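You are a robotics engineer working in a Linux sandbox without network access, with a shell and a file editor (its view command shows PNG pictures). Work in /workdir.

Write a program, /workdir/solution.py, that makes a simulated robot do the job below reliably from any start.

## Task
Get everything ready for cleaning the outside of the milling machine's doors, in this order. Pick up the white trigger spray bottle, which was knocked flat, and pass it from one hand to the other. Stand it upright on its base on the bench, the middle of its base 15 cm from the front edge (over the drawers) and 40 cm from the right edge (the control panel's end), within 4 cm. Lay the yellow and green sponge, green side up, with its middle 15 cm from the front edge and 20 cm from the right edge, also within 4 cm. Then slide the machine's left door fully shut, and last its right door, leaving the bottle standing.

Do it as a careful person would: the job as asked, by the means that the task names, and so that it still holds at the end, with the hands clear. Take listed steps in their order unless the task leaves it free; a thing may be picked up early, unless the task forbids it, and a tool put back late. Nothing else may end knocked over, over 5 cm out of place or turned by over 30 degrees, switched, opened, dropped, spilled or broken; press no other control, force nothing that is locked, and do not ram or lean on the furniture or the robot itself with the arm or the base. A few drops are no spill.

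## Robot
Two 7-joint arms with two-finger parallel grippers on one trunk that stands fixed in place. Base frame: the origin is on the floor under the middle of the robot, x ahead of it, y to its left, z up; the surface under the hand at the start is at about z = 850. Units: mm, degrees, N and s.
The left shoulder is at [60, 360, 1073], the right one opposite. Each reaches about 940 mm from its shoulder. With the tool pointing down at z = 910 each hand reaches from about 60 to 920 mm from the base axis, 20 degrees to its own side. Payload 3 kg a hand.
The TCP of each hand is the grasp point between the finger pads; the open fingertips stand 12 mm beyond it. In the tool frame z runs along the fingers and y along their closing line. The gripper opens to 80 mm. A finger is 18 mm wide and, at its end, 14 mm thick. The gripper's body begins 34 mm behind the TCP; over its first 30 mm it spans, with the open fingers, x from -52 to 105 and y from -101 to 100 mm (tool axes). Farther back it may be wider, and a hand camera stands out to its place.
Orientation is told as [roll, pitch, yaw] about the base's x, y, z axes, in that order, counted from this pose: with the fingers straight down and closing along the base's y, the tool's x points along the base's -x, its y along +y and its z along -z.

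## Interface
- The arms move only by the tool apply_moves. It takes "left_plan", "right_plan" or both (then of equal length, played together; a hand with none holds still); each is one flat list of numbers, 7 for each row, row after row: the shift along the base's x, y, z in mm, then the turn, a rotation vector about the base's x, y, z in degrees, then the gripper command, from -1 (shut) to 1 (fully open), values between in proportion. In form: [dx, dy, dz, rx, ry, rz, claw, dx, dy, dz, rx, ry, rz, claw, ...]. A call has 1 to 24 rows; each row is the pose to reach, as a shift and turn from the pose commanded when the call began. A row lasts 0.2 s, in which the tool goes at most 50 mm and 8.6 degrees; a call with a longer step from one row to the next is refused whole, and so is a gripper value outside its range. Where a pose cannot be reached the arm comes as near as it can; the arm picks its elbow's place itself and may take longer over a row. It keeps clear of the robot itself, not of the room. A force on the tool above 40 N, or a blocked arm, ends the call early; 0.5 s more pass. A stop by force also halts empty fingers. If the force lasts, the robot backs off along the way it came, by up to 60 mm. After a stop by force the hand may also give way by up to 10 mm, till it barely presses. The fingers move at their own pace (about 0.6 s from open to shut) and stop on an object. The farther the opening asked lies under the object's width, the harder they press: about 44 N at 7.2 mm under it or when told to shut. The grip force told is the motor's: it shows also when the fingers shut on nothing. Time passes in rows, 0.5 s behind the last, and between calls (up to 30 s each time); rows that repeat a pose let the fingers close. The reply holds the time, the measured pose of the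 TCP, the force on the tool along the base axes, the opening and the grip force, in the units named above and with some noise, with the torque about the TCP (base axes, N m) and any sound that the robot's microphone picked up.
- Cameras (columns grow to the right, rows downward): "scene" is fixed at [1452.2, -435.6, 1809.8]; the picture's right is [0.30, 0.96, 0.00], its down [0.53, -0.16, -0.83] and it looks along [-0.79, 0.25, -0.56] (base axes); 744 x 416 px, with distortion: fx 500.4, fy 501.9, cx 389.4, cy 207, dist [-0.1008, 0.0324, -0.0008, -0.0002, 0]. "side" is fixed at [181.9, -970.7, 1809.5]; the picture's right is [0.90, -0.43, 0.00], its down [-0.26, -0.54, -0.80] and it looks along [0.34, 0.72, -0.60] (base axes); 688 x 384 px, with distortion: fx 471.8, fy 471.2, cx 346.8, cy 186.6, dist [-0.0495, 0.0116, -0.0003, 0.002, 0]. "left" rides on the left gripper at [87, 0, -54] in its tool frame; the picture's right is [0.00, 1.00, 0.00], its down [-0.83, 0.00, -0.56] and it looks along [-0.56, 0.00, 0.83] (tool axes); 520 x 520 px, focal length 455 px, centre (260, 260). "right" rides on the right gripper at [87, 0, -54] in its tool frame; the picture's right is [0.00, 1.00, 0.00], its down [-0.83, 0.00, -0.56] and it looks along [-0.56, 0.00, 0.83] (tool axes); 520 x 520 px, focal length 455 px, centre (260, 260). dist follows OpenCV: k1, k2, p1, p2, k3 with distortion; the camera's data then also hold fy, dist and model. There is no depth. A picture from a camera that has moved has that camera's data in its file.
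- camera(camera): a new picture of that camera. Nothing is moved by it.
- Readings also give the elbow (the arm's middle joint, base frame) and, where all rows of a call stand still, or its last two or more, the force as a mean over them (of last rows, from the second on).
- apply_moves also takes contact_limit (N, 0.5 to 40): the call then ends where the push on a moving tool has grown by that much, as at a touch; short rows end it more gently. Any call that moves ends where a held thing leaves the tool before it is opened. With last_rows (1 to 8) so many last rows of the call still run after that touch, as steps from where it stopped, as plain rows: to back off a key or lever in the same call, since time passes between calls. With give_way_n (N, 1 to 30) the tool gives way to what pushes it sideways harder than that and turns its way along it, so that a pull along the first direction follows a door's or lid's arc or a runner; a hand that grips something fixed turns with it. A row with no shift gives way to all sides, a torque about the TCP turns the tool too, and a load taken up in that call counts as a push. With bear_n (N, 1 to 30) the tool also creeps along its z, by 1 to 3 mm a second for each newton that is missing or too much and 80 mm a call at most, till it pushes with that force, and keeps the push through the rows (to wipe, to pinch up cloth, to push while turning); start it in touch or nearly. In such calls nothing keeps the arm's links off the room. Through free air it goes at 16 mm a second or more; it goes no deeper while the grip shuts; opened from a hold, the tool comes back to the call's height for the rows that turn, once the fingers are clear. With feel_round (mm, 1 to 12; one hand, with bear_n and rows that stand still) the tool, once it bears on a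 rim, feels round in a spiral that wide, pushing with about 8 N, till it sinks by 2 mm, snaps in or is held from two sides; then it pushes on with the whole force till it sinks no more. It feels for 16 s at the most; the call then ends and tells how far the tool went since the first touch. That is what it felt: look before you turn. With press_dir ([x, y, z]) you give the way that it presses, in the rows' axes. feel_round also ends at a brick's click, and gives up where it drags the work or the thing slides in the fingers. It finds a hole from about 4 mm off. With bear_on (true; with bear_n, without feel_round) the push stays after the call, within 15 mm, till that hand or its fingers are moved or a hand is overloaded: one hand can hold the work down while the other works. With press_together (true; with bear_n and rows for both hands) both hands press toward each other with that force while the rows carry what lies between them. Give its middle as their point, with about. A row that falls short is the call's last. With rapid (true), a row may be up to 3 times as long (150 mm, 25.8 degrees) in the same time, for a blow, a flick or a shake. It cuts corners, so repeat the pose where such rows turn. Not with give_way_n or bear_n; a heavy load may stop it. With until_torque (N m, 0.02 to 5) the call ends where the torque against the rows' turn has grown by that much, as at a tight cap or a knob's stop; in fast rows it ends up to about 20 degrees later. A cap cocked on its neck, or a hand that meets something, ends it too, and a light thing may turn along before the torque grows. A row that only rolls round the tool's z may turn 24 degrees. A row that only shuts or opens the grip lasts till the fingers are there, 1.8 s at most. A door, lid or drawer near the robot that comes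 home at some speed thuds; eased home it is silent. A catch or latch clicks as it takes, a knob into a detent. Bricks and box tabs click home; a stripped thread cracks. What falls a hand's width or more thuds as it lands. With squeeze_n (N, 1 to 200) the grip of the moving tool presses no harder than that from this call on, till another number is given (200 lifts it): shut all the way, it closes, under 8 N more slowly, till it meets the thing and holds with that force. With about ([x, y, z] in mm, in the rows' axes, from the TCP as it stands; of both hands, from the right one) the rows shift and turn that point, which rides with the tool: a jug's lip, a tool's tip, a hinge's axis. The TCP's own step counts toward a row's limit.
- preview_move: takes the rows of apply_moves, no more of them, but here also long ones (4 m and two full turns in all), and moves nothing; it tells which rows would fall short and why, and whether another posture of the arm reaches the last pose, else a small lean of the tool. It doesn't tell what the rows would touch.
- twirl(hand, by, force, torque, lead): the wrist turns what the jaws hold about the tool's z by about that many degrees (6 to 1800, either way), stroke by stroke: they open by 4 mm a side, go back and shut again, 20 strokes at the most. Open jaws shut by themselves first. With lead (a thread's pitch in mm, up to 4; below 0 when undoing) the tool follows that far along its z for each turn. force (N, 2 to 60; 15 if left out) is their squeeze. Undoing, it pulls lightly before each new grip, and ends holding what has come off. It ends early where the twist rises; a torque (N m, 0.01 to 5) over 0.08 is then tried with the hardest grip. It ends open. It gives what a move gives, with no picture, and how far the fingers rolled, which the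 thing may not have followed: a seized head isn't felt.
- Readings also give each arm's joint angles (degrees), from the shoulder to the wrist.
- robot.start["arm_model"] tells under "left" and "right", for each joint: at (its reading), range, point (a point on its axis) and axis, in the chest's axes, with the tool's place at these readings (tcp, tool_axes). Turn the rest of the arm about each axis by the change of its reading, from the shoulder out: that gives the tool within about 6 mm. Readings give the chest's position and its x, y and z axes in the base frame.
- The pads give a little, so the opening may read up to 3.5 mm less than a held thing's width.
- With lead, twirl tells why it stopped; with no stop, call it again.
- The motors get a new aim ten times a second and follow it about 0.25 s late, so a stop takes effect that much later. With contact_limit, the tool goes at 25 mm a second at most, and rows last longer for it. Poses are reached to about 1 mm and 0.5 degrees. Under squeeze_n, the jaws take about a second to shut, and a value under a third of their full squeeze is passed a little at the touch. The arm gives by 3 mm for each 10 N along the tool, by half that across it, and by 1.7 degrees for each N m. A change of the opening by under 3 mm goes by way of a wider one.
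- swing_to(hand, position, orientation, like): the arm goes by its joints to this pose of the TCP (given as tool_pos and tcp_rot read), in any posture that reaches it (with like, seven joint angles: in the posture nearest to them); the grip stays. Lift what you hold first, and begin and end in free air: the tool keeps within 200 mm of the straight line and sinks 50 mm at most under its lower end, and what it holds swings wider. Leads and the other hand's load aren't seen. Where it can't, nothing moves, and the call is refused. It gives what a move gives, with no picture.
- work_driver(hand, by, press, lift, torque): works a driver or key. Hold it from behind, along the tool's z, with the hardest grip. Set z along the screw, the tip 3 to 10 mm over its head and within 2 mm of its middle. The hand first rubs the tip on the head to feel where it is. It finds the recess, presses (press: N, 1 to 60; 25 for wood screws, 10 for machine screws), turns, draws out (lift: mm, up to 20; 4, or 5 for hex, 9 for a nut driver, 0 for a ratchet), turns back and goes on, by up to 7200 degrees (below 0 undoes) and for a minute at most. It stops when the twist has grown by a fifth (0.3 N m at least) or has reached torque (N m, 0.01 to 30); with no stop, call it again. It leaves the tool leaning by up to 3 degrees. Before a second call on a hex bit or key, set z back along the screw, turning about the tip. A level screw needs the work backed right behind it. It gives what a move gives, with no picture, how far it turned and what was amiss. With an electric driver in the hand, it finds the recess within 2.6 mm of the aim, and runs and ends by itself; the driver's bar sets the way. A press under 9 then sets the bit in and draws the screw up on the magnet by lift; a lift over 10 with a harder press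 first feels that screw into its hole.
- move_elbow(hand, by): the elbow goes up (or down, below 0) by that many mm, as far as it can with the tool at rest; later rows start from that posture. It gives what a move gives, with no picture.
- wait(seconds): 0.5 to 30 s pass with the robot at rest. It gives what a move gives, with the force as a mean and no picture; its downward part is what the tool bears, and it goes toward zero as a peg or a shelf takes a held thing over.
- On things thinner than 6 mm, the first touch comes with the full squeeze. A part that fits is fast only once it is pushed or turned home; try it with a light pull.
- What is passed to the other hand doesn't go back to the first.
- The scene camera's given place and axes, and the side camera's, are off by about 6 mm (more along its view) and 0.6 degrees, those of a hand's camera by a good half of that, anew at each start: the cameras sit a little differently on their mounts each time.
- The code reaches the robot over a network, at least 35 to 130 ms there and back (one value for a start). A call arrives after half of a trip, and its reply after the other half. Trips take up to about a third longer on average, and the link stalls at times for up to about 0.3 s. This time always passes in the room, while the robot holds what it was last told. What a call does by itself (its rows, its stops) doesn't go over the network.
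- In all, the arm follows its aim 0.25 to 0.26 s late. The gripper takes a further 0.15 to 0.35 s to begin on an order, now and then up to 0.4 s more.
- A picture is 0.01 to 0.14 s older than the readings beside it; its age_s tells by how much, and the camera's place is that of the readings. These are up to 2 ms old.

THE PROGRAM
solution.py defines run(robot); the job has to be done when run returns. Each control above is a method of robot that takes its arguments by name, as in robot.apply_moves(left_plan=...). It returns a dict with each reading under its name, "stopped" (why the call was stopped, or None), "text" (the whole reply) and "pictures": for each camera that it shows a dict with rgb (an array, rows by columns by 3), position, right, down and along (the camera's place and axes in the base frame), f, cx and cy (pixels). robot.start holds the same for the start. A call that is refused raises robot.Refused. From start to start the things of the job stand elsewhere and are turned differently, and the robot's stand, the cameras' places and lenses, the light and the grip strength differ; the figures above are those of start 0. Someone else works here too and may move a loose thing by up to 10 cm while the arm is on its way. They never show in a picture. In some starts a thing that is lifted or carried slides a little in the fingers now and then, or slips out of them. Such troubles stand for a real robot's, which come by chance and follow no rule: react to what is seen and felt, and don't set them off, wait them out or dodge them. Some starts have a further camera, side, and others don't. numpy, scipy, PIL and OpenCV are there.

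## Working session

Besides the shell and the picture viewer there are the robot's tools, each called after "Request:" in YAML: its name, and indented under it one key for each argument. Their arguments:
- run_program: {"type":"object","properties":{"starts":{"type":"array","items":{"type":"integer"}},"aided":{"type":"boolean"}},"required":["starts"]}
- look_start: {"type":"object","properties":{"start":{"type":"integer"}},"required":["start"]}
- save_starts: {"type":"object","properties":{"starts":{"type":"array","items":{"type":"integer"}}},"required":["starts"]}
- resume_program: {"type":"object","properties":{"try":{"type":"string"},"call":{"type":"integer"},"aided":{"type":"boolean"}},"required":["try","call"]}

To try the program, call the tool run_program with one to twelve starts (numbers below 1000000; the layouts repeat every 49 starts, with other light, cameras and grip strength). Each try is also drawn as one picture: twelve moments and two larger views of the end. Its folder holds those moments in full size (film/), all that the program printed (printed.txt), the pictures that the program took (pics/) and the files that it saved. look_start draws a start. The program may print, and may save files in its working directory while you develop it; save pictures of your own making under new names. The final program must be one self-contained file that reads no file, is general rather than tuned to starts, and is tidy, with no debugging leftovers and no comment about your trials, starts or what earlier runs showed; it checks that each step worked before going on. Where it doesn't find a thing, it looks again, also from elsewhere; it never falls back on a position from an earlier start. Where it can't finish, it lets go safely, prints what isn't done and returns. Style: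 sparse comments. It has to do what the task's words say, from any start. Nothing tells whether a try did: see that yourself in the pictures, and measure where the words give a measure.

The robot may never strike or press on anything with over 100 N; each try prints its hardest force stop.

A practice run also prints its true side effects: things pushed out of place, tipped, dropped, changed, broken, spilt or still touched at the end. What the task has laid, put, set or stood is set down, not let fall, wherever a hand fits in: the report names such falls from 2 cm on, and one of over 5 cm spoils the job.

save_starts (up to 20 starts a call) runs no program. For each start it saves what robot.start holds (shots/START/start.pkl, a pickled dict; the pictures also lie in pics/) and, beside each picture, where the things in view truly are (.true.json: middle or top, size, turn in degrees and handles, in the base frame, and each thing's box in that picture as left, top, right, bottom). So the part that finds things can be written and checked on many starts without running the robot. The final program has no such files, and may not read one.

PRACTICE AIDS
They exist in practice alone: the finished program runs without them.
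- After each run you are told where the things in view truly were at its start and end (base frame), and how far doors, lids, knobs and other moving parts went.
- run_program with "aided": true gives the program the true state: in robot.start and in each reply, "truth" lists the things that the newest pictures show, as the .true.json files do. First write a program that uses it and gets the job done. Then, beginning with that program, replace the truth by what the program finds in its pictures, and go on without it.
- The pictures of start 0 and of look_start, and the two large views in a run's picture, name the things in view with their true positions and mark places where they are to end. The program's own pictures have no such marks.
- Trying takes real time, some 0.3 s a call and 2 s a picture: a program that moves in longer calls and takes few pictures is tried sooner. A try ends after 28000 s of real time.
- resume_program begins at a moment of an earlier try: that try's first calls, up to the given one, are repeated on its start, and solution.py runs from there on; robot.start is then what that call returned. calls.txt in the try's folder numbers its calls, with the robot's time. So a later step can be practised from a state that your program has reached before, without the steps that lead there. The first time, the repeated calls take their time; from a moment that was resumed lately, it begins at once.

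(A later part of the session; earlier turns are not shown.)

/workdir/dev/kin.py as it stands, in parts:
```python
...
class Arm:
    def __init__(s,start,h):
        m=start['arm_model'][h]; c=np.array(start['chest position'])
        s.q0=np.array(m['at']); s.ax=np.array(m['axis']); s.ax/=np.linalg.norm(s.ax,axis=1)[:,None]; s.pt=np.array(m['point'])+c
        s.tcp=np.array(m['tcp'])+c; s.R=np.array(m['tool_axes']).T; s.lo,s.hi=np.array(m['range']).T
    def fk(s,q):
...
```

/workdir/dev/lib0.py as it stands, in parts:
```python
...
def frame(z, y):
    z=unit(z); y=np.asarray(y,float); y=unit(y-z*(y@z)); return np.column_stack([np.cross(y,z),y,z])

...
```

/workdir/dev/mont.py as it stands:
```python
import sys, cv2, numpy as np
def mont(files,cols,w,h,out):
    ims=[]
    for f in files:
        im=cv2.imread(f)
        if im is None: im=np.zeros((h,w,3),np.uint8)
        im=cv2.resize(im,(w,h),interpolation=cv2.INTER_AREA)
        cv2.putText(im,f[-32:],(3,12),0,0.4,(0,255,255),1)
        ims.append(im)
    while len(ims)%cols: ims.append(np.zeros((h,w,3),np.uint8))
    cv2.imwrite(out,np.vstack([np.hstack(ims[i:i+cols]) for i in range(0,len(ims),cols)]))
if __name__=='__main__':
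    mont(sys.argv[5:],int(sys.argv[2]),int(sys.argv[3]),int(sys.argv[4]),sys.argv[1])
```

View /workdir/dev/m1.png

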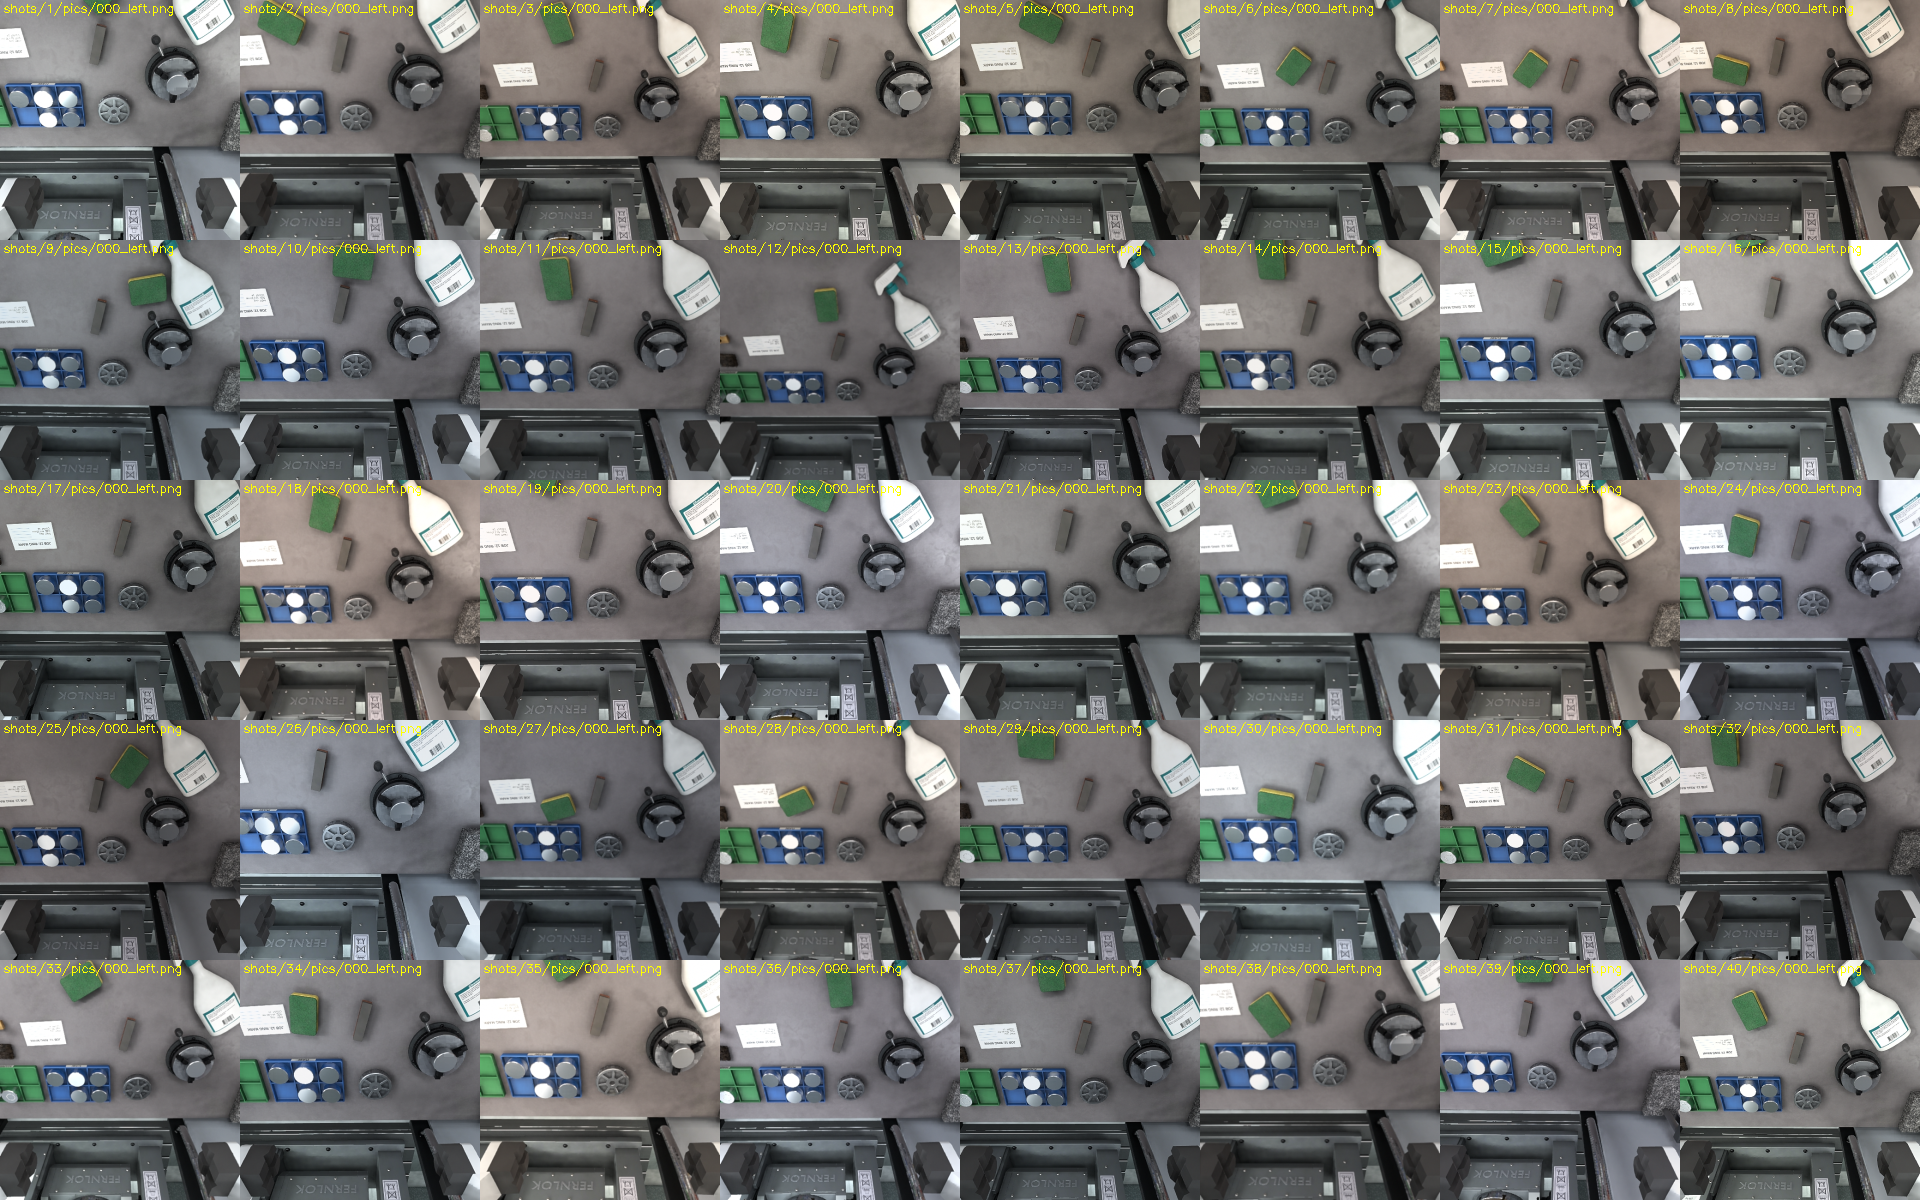

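```bash
mkdir -p /workdir/src; cd /workdir; cat > src/a_core.py <<'EOF'
"""Stand the spray bottle, lay the sponge beside it and shut the mill's doors.

A hand's pose is (x, y, z, heading, pitch): its fingers point `pitch` degrees up from straight
down, toward `heading`, and close along a level line. Units are mm, degrees and N.
"""
from collections import namedtuple
from itertools import combinations, product

import cv2
import numpy as np
from scipy.optimize import least_squares, minimize
from scipy.spatial.transform import Rotation

X, Y, Z = np.eye(3)
DOWN = np.diag([-1.0, 1.0, -1.0])
BENCH_Z = 850.0
CAMERA_AT = np.array([87.0, 0.0, -54.0])
CAMERA_TILT = 34.0

# Fingers, body, bracket and camera of a gripper, as boxes in its tool frame.
HAND_BOXES = np.array([[[-9, -54, -34], [9, 54, 12]], [[-31, -101, -100], [31, 101, -34]],
                       [[-52, -18, -100], [0, 18, -34]], [[0, -25, -110], [105, 25, -36]]], float)


class Failed(Exception):
    pass


def turn(axis, degrees):
    x, y, z = axis
    cross, angle = np.array([[0, -z, y], [z, 0, -x], [-y, x, 0]]), np.radians(degrees)
    return np.eye(3) + np.sin(angle) * cross + (1 - np.cos(angle)) * cross @ cross


def level(heading):
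    return turn(Z, heading)[:, 0]


def bearing(v):
    return np.degrees(np.arctan2(v[1], v[0]))


def wrap(degrees):
    return (degrees + 180) % 360 - 180


def length(v):
    return np.linalg.norm(v, axis=-1)


def pose(point, heading, pitch):
    return np.array([*point, heading, pitch], float)


def axes(p):
    return turn(Z, p[3]) @ turn(Y, -p[4]) @ DOWN


def shifted(p, by):
    return p + np.r_[by, 0, 0]


def backed(p, distance):
    return shifted(p, -distance * axes(p)[:, 2])


def viewpoint(target, distance, heading, tilt):
    """The pose from which the hand's camera, `tilt` from straight down, sees the target."""
    p = pose(target, heading, tilt - CAMERA_TILT)
    return shifted(p, -distance * axes(pose(target, heading, tilt))[:, 2] - axes(p) @ CAMERA_AT)


def subdivide(path, step, swing):
    rows = []
    for a, b in zip(path, path[1:]):
        n = max(length(b[:3] - a[:3]) / step, length(b[3:] - a[3:]) / swing, 1)
        rows += list(np.linspace(a, b, int(np.ceil(n)) + 1)[1:])
    return rows


class Arm:
    """Foresees an arm's postures and how near they come to things."""

    def __init__(self, start, side):
        model, chest = start["arm_model"][side], np.array(start["chest position"])
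        self.zero = np.array(model["at"])
        self.axes = np.array(model["axis"]) / length(np.array(model["axis"]))[:, None]
        self.points = np.array(model["point"]) + chest
        self.tcp, self.tool = np.array(model["tcp"]) + chest, np.array(model["tool_axes"]).T
        self.low, self.high = np.array(model["range"], float).T
        self.shoulder = self.points[0]

    def forward(self, q):
        rot, shift, points, directions = np.eye(3), np.zeros(3), [], []
        for point, axis, angle in zip(self.points, self.axes, q - self.zero):
            points.append(rot @ point + shift)
            directions.append(rot @ axis)
            step = turn(directions[-1], angle)
            rot, shift = step @ rot, step @ (shift - points[-1]) + points[-1]
        return rot @ self.tcp + shift, rot @ self.tool, np.array(points), np.array(directions)

    def solve(self, p, q):
        want = axes(p)
        for _ in range(25):
            tcp, tool, points, directions = self.forward(q)
            error = np.r_[p[:3] - tcp, 100 * np.cross(tool.T, want.T).sum(0)]
            if length(error) < 0.5:
                break
            jacobian = np.vstack([np.cross(directions, tcp - points).T, 200 * directions.T])
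            free = np.clip(np.minimum(q - self.low, self.high - q) / 12, 0.02, 1)
            step = np.linalg.solve(jacobian * free @ jacobian.T + 100 * np.eye(6), error)
            step = np.degrees(free * (jacobian.T @ step))
            q = np.clip(q + step * 15 / max(15, np.abs(step).max()), self.low, self.high)
        return q, length(error)

    def plain(self, p):
        """The posture for a pose with the elbow on top and the wrist untwisted."""
        toward = bearing(p[:3] - self.shoulder)
        q = np.array([toward * np.sign(self.axes[0][2]), 0, 0, 100, 0, 100, 0])
        tcp, tool = self.forward(q)[:2]
        q[6] = (toward - p[3]) * np.sign(self.axes[0][2])
        for row in subdivide([pose(tcp, p[3], 0), p], 80, 20):
            q = self.solve(row, q)[0]
        return q

    def gap(self, q, cloud):
        tcp, tool, points, directions = self.forward(q)
        shoulder, elbow, wrist, flange = points[[0, 3, 5, 6]]
        over_flange = flange - 107 * tool[:, 2]
        links = [(shoulder, points[2], 68), (elbow - 55 * directions[3], elbow + 55 * directions[3], 62),
                 (wrist - 384 * np.sign((wrist - elbow) @ directions[4]) * directions[4], wrist, 66),
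                 (wrist - 70 * directions[5], wrist + 70 * directions[5], 58), (wrist, over_flange, 58),
                 (over_flange - 25 * tool[:, 2], flange - 40 * tool[:, 2], 58)]
        gaps = []
        for a, b, radius in links:
            share = np.clip((cloud - a) @ (b - a) / ((b - a) @ (b - a)), 0, 1)
            gaps.append(length(cloud - a - share[:, None] * (b - a)).min() - radius)
        local = (cloud - tcp) @ tool
        for low, high in HAND_BOXES:
            outside = np.maximum(low - local, local - high)
            gaps.append((length(np.maximum(outside, 0)) + np.minimum(outside.max(1), 0)).min())
        return min(gaps)

    def rate(self, path, q, cloud=None):
        """The least room along a path, in mm to the cloud or twice the degrees to a joint's end."""
        room = np.inf
        for row in subdivide(path, 45, 15):
            q, error = self.solve(row, q)
            room = min(room, 6 + 2 * np.minimum(q - self.low, self.high - q).min() if error < 3 else -error)
            if cloud is not None:
                room = min(room, self.gap(q, cloud))
            if room < -20:
                break
        return room, q


EOF
cat > dev/t.py <<'EOF'
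import sys,pickle,json,glob,time
exec(open('src/a_core.py').read())
np.set_printoptions(precision=0,suppress=True,linewidth=170)
def ring(a,b,h,n=16,e=2.6,u=0):
    t=np.linspace(0,2*np.pi,n,endpoint=False); c,s=np.cos(t),np.sin(t)
    return np.c_[u+a*np.sign(c)*abs(c)**(2/e),b*np.sign(s)*abs(s)**(2/e),np.full(n,h)]
cloud0=np.vstack([ring(55,29,h) for h in(0,30,55,80,110)]+[ring(42,24,135),ring(28,19,160),ring(16,16,190,8),ring(17,17,220,8)]+[[[u,n,h]] for u in(-59,-30,0,25,47) for n in(-13,13) for h in(235,270)]+[[[-45,0,205]]])
def load(i):
    s=pickle.load(open(f'shots/{i}/start.pkl','rb')); T={}
    for f in glob.glob(f'shots/{i}/pics/*.true.json'):
        for t in json.load(open(f))['things']: T[t['name']]=t
    return s,T
if __name__=='__main__':
  for i in range(49):
    s,T=load(i); arm=Arm(s,'right'); top=np.array(T['loading bench']['top']); G=top+[-155,-225,0]; GS=top+[-155,-425,0]
    sp=T['sponge']; c=np.array(sp['corners']); e=c[1]-c[0]; yaw=bearing(e); C=np.array(sp['centre']); C[2]=877
    cloud=cloud0+G; az=bearing(C-arm.shoulder)
    res=[]; t0=time.time()
    for flip,lean,shift,skew in product((0,180),(0,-20,-35,12),(0,-18,18),(0,-10,10)):
        hd=az+40+wrap(yaw+flip+skew-az-40)
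        g=pose(C+shift*level(yaw+flip),hd,-lean)
        q=arm.plain(g); _,er=arm.solve(g,q)
        gap=arm.gap(q,cloud) if er<3 else -99
        res.append((abs(lean)/10+abs(shift)/18+abs(skew)/7,gap,flip,lean,shift,skew,hd,q))
    res.sort(key=lambda r:r[0]-min(r[1],30)/3)
    plain=max(r[1] for r in res if r[0]==0)
    print(i,C[:2]-G[:2],int(yaw%180),'plain %.0f'%plain,'best %.0f'%res[0][1],res[0][2:6],int(res[0][6]),res[0][7],'max %.0f'%max(r[1] for r in res))
  print(time.time()-t0)
EOF
python3 dev/t.py
```

```text
0 [ 36. 207.] 158 plain 24 best 29 (180, 0, -18, 0) -21 [ 51.  16.   0. 129.   0.  35.  73.] max 98
1 [ 46. 269.] 135 plain 56 best 56 (0, 0, 0, 0) 135 [ 55.  30.   0. 106.   0.  44. -80.] max 164
2 [104. 116.] 150 plain -42 best 18 (180, -35, -18, -10) -39 [ 94.  19. -52. 139. -40.  32. 119.] max 18
3 [ 18. 146.] 105 plain -33 best 40 (180, -20, 0, 0) -74 [-72. -33. 125. 122.  14.  52. 119.] max 110
4 [101. 128.] 161 plain -32 best 8 (180, -35, -18, -10) -28 [ 80.  18. -34. 134. -49.  32. 119.] max 8
5 [ 84. 124.] 153 plain -44 best 12 (180, -35, -18, -10) -36 [ 81.  28. -26. 117. -33.  46. 119.] max 12
6 [140. 153.] 141 plain -13 best 34 (180, -35, -18, 0) -38 [ 64.  29. -15. 112. -39.  47. 119.] max 51
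7 [152. 133.] 141 plain -28 best 28 (180, -35, 0, -10) -48 [ 68.  31. -22. 110. -31.  50. 119.] max 37
8 [212. 116.] 162 plain -11 best 33 (0, -20, -18, 0) 162 [  27.   36.   -0.   94.   15.   66. -144.] max 44
9 [ 95. 384.] 100 plain 122 best 65 (0, 0, 0, 0) 100 [ 52.  50.   0.  71.   0.  59. -48.] max 136
10 [ 69. 285.] 173 plain 62 best 62 (0, 0, 0, 0) 173 [  54.   34.   -0.   99.   -0.   47. -119.] max 86
11 [ 72. 176.] 93 plain 7 best 38 (0, 12, 0, 0) 93 [ 43.  25.   0. 113. -12.  50. -42.] max 148
12 [ 24. 217.] 94 plain 42 best 32 (0, 0, 0, 0) 94 [ 47.  21.   0. 121.  -0.  38. -47.] max 182
13 [  2. 199.] 96 plain 24 best 31 (0, 0, 18, 0) 96 [ 49.  19.  -0. 124.  -0.  36. -48.] max 164
14 [ 16. 166.] 178 plain -18 best 25 (180, -35, -18, -10) -11 [ 59.  18.  -5. 129. -63.  34. 119.] max 25
15 [ 49. 134.] 105 plain -46 best 27 (180, -20, 0, 0) -74 [-79. -26. 126. 129.   6.  46. 118.] max 99
16 [  7. 207.] 104 plain 29 best 29 (180, 0, 0, 0) -75 [-92. -30. 141. 115.  27.  43. 109.] max 172
17 [-33. 197.] 144 plain 14 best 33 (0, 12, 0, 0) 144 [ 63.  23.   0. 119. -18.  42. -68.] max 133
18 [ 51. 204.] 161 plain 19 best 31 (180, -20, -18, 0) -18 [ 53.  26.  -1. 116. -32.  36.  96.] max 68
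19 [ 11. 169.] 153 plain -16 best 50 (180, -35, 0, 0) -26 [106.  19. -50. 137. -40.  33. 119.] max 73
20 [ 41. 259.] 155 plain 51 best 51 (0, 0, 0, 0) 155 [  55.   29.    0.  109.   -0.   43. -100.] max 122
21 [  8. 222.] 173 plain 31 best 31 (0, 0, 0, 0) 173 [  56.   22.   -0.  120.    0.   38. -118.] max 80
22 [ 42. 190.] 107 plain 11 best 34 (0, 12, 0, 0) 107 [ 53.  24.   0. 115. -13.  49. -45.] max 155
23 [ 53. 205.] 126 plain 19 best 36 (0, 12, 0, 0) 126 [ 50.  29.  -0. 107. -16.  48. -66.] max 141
24 [162. 103.] 162 plain -44 best 28 (0, -35, -18, 0) 162 [  29.   39.   -1.   90.   25.   78. -146.] max 30
25 [ 94. 344.] 144 plain 39 best 39 (0, 0, 0, 0) 144 [ 58.  55.   0.  62.  -0.  63. -87.] max 52
26 [  8. 294.] 120 plain 74 best 74 (0, 0, 0, 0) 120 [ 59.  30.   0. 106.  -0.  44. -61.] max 197
27 [222. 129.] 106 plain -2 best 28 (180, -20, 0, 0) -73 [ 47.  34. -13. 101. -15.  54. 119.] max 94
28 [186. 114.] 113 plain -28 best 43 (180, -35, 0, 0) -66 [ 73.  41. -33.  99. -13.  59. 119.] max 66
29 [ 31. 119.] 176 plain -52 best -7 (180, -35, -18, -10) -13 [ 99.  16. -46. 140. -55.  26. 119.] max -7
30 [232. 140.] 168 plain -1 best 29 (0, -20, -18, 0) 168 [  31.   48.    0.   74.   14.   74. -143.] max 29
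31 [106. 135.] 150 plain -27 best 28 (180, -35, -18, -10) -39 [ 79.  26. -29. 120. -34.  44. 119.] max 28
32 [ 77. 123.] 174 plain -48 best -0 (0, -35, -18, 10) 184 [  38.   34.   -2.   98.   19.   79. -157.] max -0
33 [ 24. 127.] 118 plain -51 best 29 (180, -20, -18, 0) -61 [ 98.  24. -43. 126.  -2.  45. 119.] max 85
34 [156. 105.] 171 plain -46 best 27 (0, -35, -18, 0) 171 [  30.   41.   -1.   86.   21.   82. -151.] max 28
35 [ 44. 180.] 121 plain -2 best 30 (0, 12, 0, 0) 121 [ 48.  17.   1. 128. -18.  41. -58.] max 130
36 [ 30. 251.] 96 plain 70 best 47 (0, 0, 0, 0) 96 [ 56.  27.  -0. 112.   0.  41. -41.] max 200
37 [ -8. 167.] 94 plain -8 best 67 (180, -20, 0, 0) -85 [-61. -47. 113. 117.  33.  63. 119.] max 133
38 [208. 137.] 120 plain -17 best 29 (180, -35, 0, -10) -69 [ 69.  53. -30.  76.  -8.  72. 119.] max 34
39 [ 41. 284.] 91 plain 78 best 78 (0, 0, 0, 0) 91 [ 54.  26.  -0. 114.  -0.  41. -37.] max 210
40 [ 56. 121.] 110 plain -55 best 54 (180, -35, 0, 0) -69 [ 95.  36. -51. 119.  -5.  53. 119.] max 85
41 [ 64. 136.] 93 plain -37 best 36 (180, -20, 0, 0) -86 [-76. -42. 121. 115.  24.  59. 119.] max 104
42 [131. 121.] 101 plain -36 best 28 (180, -20, 0, 0) -78 [ 85.  37. -44. 110.  10.  54. 116.] max 98
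43 [ 42. 183.] 157 plain 0 best 31 (180, -35, 0, 0) -22 [ 53.  25.  -0. 118. -55.  42. 119.] max 69
44 [111.  97.] 174 plain -63 best 6 (0, -35, -18, 0) 174 [  36.   39.   -1.   90.   23.   80. -149.] max 8
45 [107. 124.] 146 plain -30 best 30 (180, -35, -18, -10) -43 [ 87.  23. -40. 129. -33.  40. 119.] max 30
46 [ 32. 156.] 108 plain -26 best 47 (180, -20, 0, 0) -71 [-78. -32. 130. 119.  10.  52. 119.] max 119
47 [ 97. 146.] 129 plain -22 best 32 (180, -20, 0, -10) -60 [ 66.  21. -21. 123. -17.  44. 119.] max 77
48 [  8. 125.] 151 plain -56 best 38 (180, -35, -18, -10) -38 [ 91.  28. -34. 119. -28.  46. 119.] max 38
0.315981388092041
```

```bash
cd /workdir; cat > dev/t2.py <<'EOF'
exec(open('dev/t.py').read().split("if __name__")[0])
s,T=load(0)
for top in [(535,25),(535,75),(535,125),(535,175),(585,75),(585,125),(585,175)]:
    top=np.array([*top,850.]); G=top+[-155,-225,0]; cloud=cloud0+G
    for side,y0,y1,zs in(('right',-529,-176,(1120,1180,1230)),('left',239,-114,(1090,1130)),('right',-60,-114,(1130,1180))):
        arm=Arm(s,side)
        for z in zs:
            out=[]
            for pitch in(74,80):
                o=[]
                for y in (y0,y1):
                    b=np.array([top[0]+343,top[1]+y,z]); hd=bearing(b-arm.shoulder); p=pose(b-4*level(hd),hd,pitch)
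                    q=arm.plain(p); q,e=arm.solve(p,q); o.append('e%2.0f q4 %3.0f q6 %3.0f gap %3.0f'%(e,q[3],q[5],arm.gap(q,cloud)))
                out.append(' | '.join(o))
            print(top[:2],side[0],y0,z,'  ||  '.join(out))
EOF
python3 dev/t2.py
```

```text
[535.  25.] r -529 1120 e 0 q4  93 q6 -24 gap 146 | e 0 q4  89 q6 -22 gap  62  ||  e 0 q4  92 q6 -32 gap 138 | e 0 q4  88 q6 -30 gap  53
[535.  25.] r -529 1180 e 0 q4  92 q6 -18 gap 160 | e 0 q4  87 q6 -16 gap  90  ||  e 0 q4  91 q6 -26 gap 153 | e 0 q4  87 q6 -24 gap  79
[535.  25.] r -529 1230 e 0 q4  89 q6 -12 gap 171 | e 0 q4  85 q6 -10 gap 115  ||  e 0 q4  89 q6 -20 gap 164 | e 0 q4  85 q6 -18 gap 103
[535.  25.] l 239 1090 e 0 q4  95 q6 -28 gap 405 | e 0 q4  49 q6  -7 gap 205  ||  e11 q4  94 q6 -33 gap 407 | e 0 q4  45 q6 -13 gap 210
[535.  25.] l 239 1130 e 0 q4  95 q6 -24 gap 405 | e 0 q4  49 q6  -4 gap 205  ||  e 0 q4  94 q6 -32 gap 406 | e 0 q4  45 q6 -10 gap 206
[535.  25.] r -60 1130 e 0 q4  76 q6 -16 gap  53 | e 0 q4  83 q6 -19 gap  59  ||  e 0 q4  75 q6 -23 gap  40 | e 0 q4  82 q6 -26 gap  48
[535.  25.] r -60 1180 e 0 q4  75 q6 -11 gap  72 | e 0 q4  82 q6 -14 gap  83  ||  e 0 q4  74 q6 -19 gap  60 | e 0 q4  81 q6 -21 gap  72
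[535.  75.] r -529 1120 e 0 q4  95 q6 -25 gap 173 | e 0 q4  84 q6 -20 gap  67  ||  e 0 q4  94 q6 -33 gap 165 | e 0 q4  83 q6 -28 gap  59
[535.  75.] r -529 1180 e 0 q4  94 q6 -18 gap 187 | e 0 q4  83 q6 -14 gap  93  ||  e 0 q4  93 q6 -27 gap 180 | e 0 q4  82 q6 -22 gap  83
[535.  75.] r -529 1230 e 0 q4  91 q6 -13 gap 197 | e 0 q4  80 q6  -8 gap 118  ||  e 0 q4  91 q6 -21 gap 191 | e 0 q4  80 q6 -17 gap 106
[535.  75.] l 239 1090 e 0 q4  96 q6 -28 gap 391 | e 0 q4  64 q6 -14 gap 198  ||  e13 q4  95 q6 -33 gap 387 | e 0 q4  61 q6 -20 gap 203
[535.  75.] l 239 1130 e 0 q4  96 q6 -24 gap 394 | e 0 q4  63 q6 -10 gap 197  ||  e 0 q4  95 q6 -32 gap 393 | e 0 q4  62 q6 -17 gap 199
[535.  75.] r -60 1130 e 0 q4  68 q6 -12 gap  35 | e 0 q4  77 q6 -16 gap  56  ||  e 0 q4  67 q6 -20 gap  19 | e 0 q4  76 q6 -24 gap  46
[535.  75.] r -60 1180 e 0 q4  66 q6  -7 gap  52 | e 0 q4  75 q6 -11 gap  80  ||  e 0 q4  65 q6 -15 gap  39 | e 0 q4  75 q6 -19 gap  68
[535. 125.] r -529 1120 e 0 q4  96 q6 -25 gap 201 | e 0 q4  79 q6 -18 gap  75  ||  e 0 q4  95 q6 -33 gap 194 | e 0 q4  77 q6 -25 gap  67
[535. 125.] r -529 1180 e 0 q4  95 q6 -19 gap 215 | e 0 q4  77 q6 -12 gap  99  ||  e 0 q4  94 q6 -27 gap 208 | e 0 q4  76 q6 -20 gap  89
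[535. 125.] r -529 1230 e 0 q4  92 q6 -13 gap 225 | e 0 q4  74 q6  -6 gap 122  ||  e 0 q4  92 q6 -21 gap 218 | e 0 q4  74 q6 -14 gap 110
[535. 125.] l 239 1090 e 0 q4  97 q6 -28 gap 360 | e 0 q4  73 q6 -18 gap 190  ||  e14 q4  95 q6 -33 gap 355 | e 0 q4  71 q6 -25 gap 196
[535. 125.] l 239 1130 e 0 q4  96 q6 -24 gap 366 | e 0 q4  73 q6 -14 gap 190  ||  e 0 q4  96 q6 -32 gap 361 | e 0 q4  71 q6 -22 gap 192
[535. 125.] r -60 1130 e 0 q4  57 q6  -7 gap  20 | e 0 q4  69 q6 -13 gap  56  ||  e 0 q4  55 q6 -14 gap   6 | e 0 q4  67 q6 -20 gap  45
[535. 125.] r -60 1180 e 0 q4  54 q6  -2 gap  33 | e 0 q4  67 q6  -8 gap  76  ||  e 0 q4  53 q6  -9 gap  21 | e 0 q4  66 q6 -15 gap  64
[535. 175.] r -529 1120 e 0 q4  97 q6 -25 gap 230 | e 0 q4  71 q6 -15 gap  84  ||  e 1 q4  95 q6 -33 gap 222 | e 0 q4  70 q6 -22 gap  77
[535. 175.] r -529 1180 e 0 q4  95 q6 -19 gap 243 | e 0 q4  69 q6  -9 gap 105  ||  e 0 q4  95 q6 -27 gap 236 | e 0 q4  69 q6 -16 gap  96
[535. 175.] r -529 1230 e 0 q4  93 q6 -13 gap 253 | e 0 q4  66 q6  -3 gap 126  ||  e 0 q4  93 q6 -22 gap 247 | e 0 q4  66 q6 -11 gap 115
[535. 175.] l 239 1090 e 0 q4  96 q6 -28 gap 328 | e 0 q4  80 q6 -21 gap 183  ||  e13 q4  95 q6 -33 gap 324 | e 0 q4  78 q6 -28 gap 184
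[535. 175.] l 239 1130 e 0 q4  96 q6 -24 gap 334 | e 0 q4  80 q6 -17 gap 183  ||  e 0 q4  95 q6 -32 gap 329 | e 0 q4  79 q6 -25 gap 185
[535. 175.] r -60 1130 e 0 q4  31 q6   4 gap  14 | e 0 q4  58 q6  -8 gap  57  ||  e 4 q4  22 q6   1 gap   7 | e 0 q4  56 q6 -15 gap  48
[535. 175.] r -60 1180 e 4 q4  22 q6  12 gap  21 | e 0 q4  55 q6  -3 gap  73  ||  e 6 q4  17 q6   7 gap  10 | e 0 q4  54 q6 -10 gap  63
[585.  75.] r -529 1120 e 0 q4  79 q6 -18 gap 149 | e 0 q4  66 q6 -12 gap  40  ||  e 0 q4  78 q6 -25 gap 141 | e 0 q4  64 q6 -19 gap  30
[585.  75.] r -529 1180 e 0 q4  77 q6 -12 gap 162 | e 0 q4  63 q6  -6 gap  64  ||  e 0 q4  77 q6 -20 gap 155 | e 0 q4  63 q6 -14 gap  51
[585.  75.] r -529 1230 e 0 q4  74 q6  -6 gap 171 | e 0 q4  59 q6  -0 gap  74  ||  e 0 q4  74 q6 -14 gap 164 | e 0 q4  59 q6  -8 gap  64
[585.  75.] l 239 1090 e 0 q4  81 q6 -21 gap 380 | e 9 q4  17 q6   8 gap 188  ||  e 0 q4  79 q6 -29 gap 375 | e14 q4  18 q6  -0 gap 191
[585.  75.] l 239 1130 e 0 q4  80 q6 -18 gap 385 | e10 q4  16 q6  11 gap 187  ||  e 0 q4  79 q6 -25 gap 381 | e13 q4  17 q6   3 gap 187
[585.  75.] r -60 1130 e 0 q4  32 q6   4 gap -26 | e 0 q4  55 q6  -6 gap  12  ||  e 3 q4  31 q6  -3 gap -40 | e 0 q4  52 q6 -13 gap  -3
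[585.  75.] r -60 1180 e 4 q4  22 q6  12 gap -23 | e 0 q4  52 q6  -1 gap  26  ||  e 5 q4  18 q6   7 gap -37 | e 0 q4  50 q6  -8 gap  11
[585. 125.] r -529 1120 e 0 q4  81 q6 -19 gap 180 | e 0 q4  57 q6  -8 gap  47  ||  e 0 q4  79 q6 -26 gap 173 | e 0 q4  55 q6 -15 gap  39
[585. 125.] r -529 1180 e 0 q4  79 q6 -13 gap 192 | e 0 q4  55 q6  -2 gap  65  ||  e 0 q4  78 q6 -20 gap 185 | e 0 q4  53 q6 -10 gap  55
[585. 125.] r -529 1230 e 0 q4  76 q6  -7 gap 201 | e 0 q4  49 q6   4 gap  70  ||  e 0 q4  76 q6 -15 gap 194 | e 0 q4  49 q6  -3 gap  61
[585. 125.] l 239 1090 e 0 q4  81 q6 -22 gap 347 | e 0 q4  47 q6  -6 gap 187  ||  e 0 q4  79 q6 -29 gap 343 | e 0 q4  42 q6 -12 gap 193
[585. 125.] l 239 1130 e 0 q4  81 q6 -18 gap 353 | e 0 q4  46 q6  -3 gap 187  ||  e 0 q4  80 q6 -25 gap 348 | e 0 q4  43 q6  -9 gap 189
[585. 125.] r -60 1130 e24 q4  23 q6   8 gap -24 | e 0 q4  36 q6   2 gap   9  ||  e24 q4  13 q6   6 gap -24 | e 1 q4  27 q6  -1 gap  -2
[585. 125.] r -60 1180 e24 q4  39 q6   5 gap  18 | e 2 q4  27 q6  10 gap  16  ||  e26 q4  41 q6  -3 gap  10 | e 4 q4  22 q6   5 gap   5
[585. 175.] r -529 1120 e 0 q4  81 q6 -19 gap 210 | e 0 q4  43 q6  -2 gap  56  ||  e 0 q4  80 q6 -26 gap 203 | e 0 q4  38 q6  -7 gap  50
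[585. 175.] r -529 1180 e 0 q4  79 q6 -13 gap 222 | e 0 q4  38 q6   5 gap  69  ||  e 0 q4  79 q6 -21 gap 216 | e 0 q4  33 q6  -1 gap  59
[585. 175.] r -529 1230 e 0 q4  76 q6  -7 gap 230 | e 5 q4  20 q6  17 gap  65  ||  e 0 q4  76 q6 -15 gap 224 | e 6 q4  23 q6   8 gap  65
[585. 175.] l 239 1090 e 0 q4  80 q6 -21 gap 315 | e 0 q4  59 q6 -12 gap 175  ||  e 0 q4  79 q6 -29 gap 311 | e 0 q4  57 q6 -18 gap 174
[585. 175.] l 239 1130 e 0 q4  80 q6 -18 gap 320 | e 0 q4  59 q6  -8 gap 179  ||  e 0 q4  79 q6 -25 gap 316 | e 0 q4  57 q6 -15 gap 176
[585. 175.] r -60 1130 e49 q4  27 q6   7 gap  -2 | e19 q4  12 q6  13 gap  19  ||  e51 q4  29 q6  -1 gap  -5 | e22 q4  14 q6   5 gap  21
[585. 175.] r -60 1180 e51 q4  23 q6  11 gap   9 | e22 q4  40 q6   4 gap  45  ||  e54 q4  26 q6   4 gap   4 | e27 q4  32 q6   0 gap  31
```

```bash
cd /workdir; python3 dev/mont.py dev/m1.png 4 420 420 runs/004_start0/{d,e,f}_{l,r}.png runs/007_start11/right_{a,b,c,e,g}.png runs/007_start11/left_a.png
```

```text
(no output)
```

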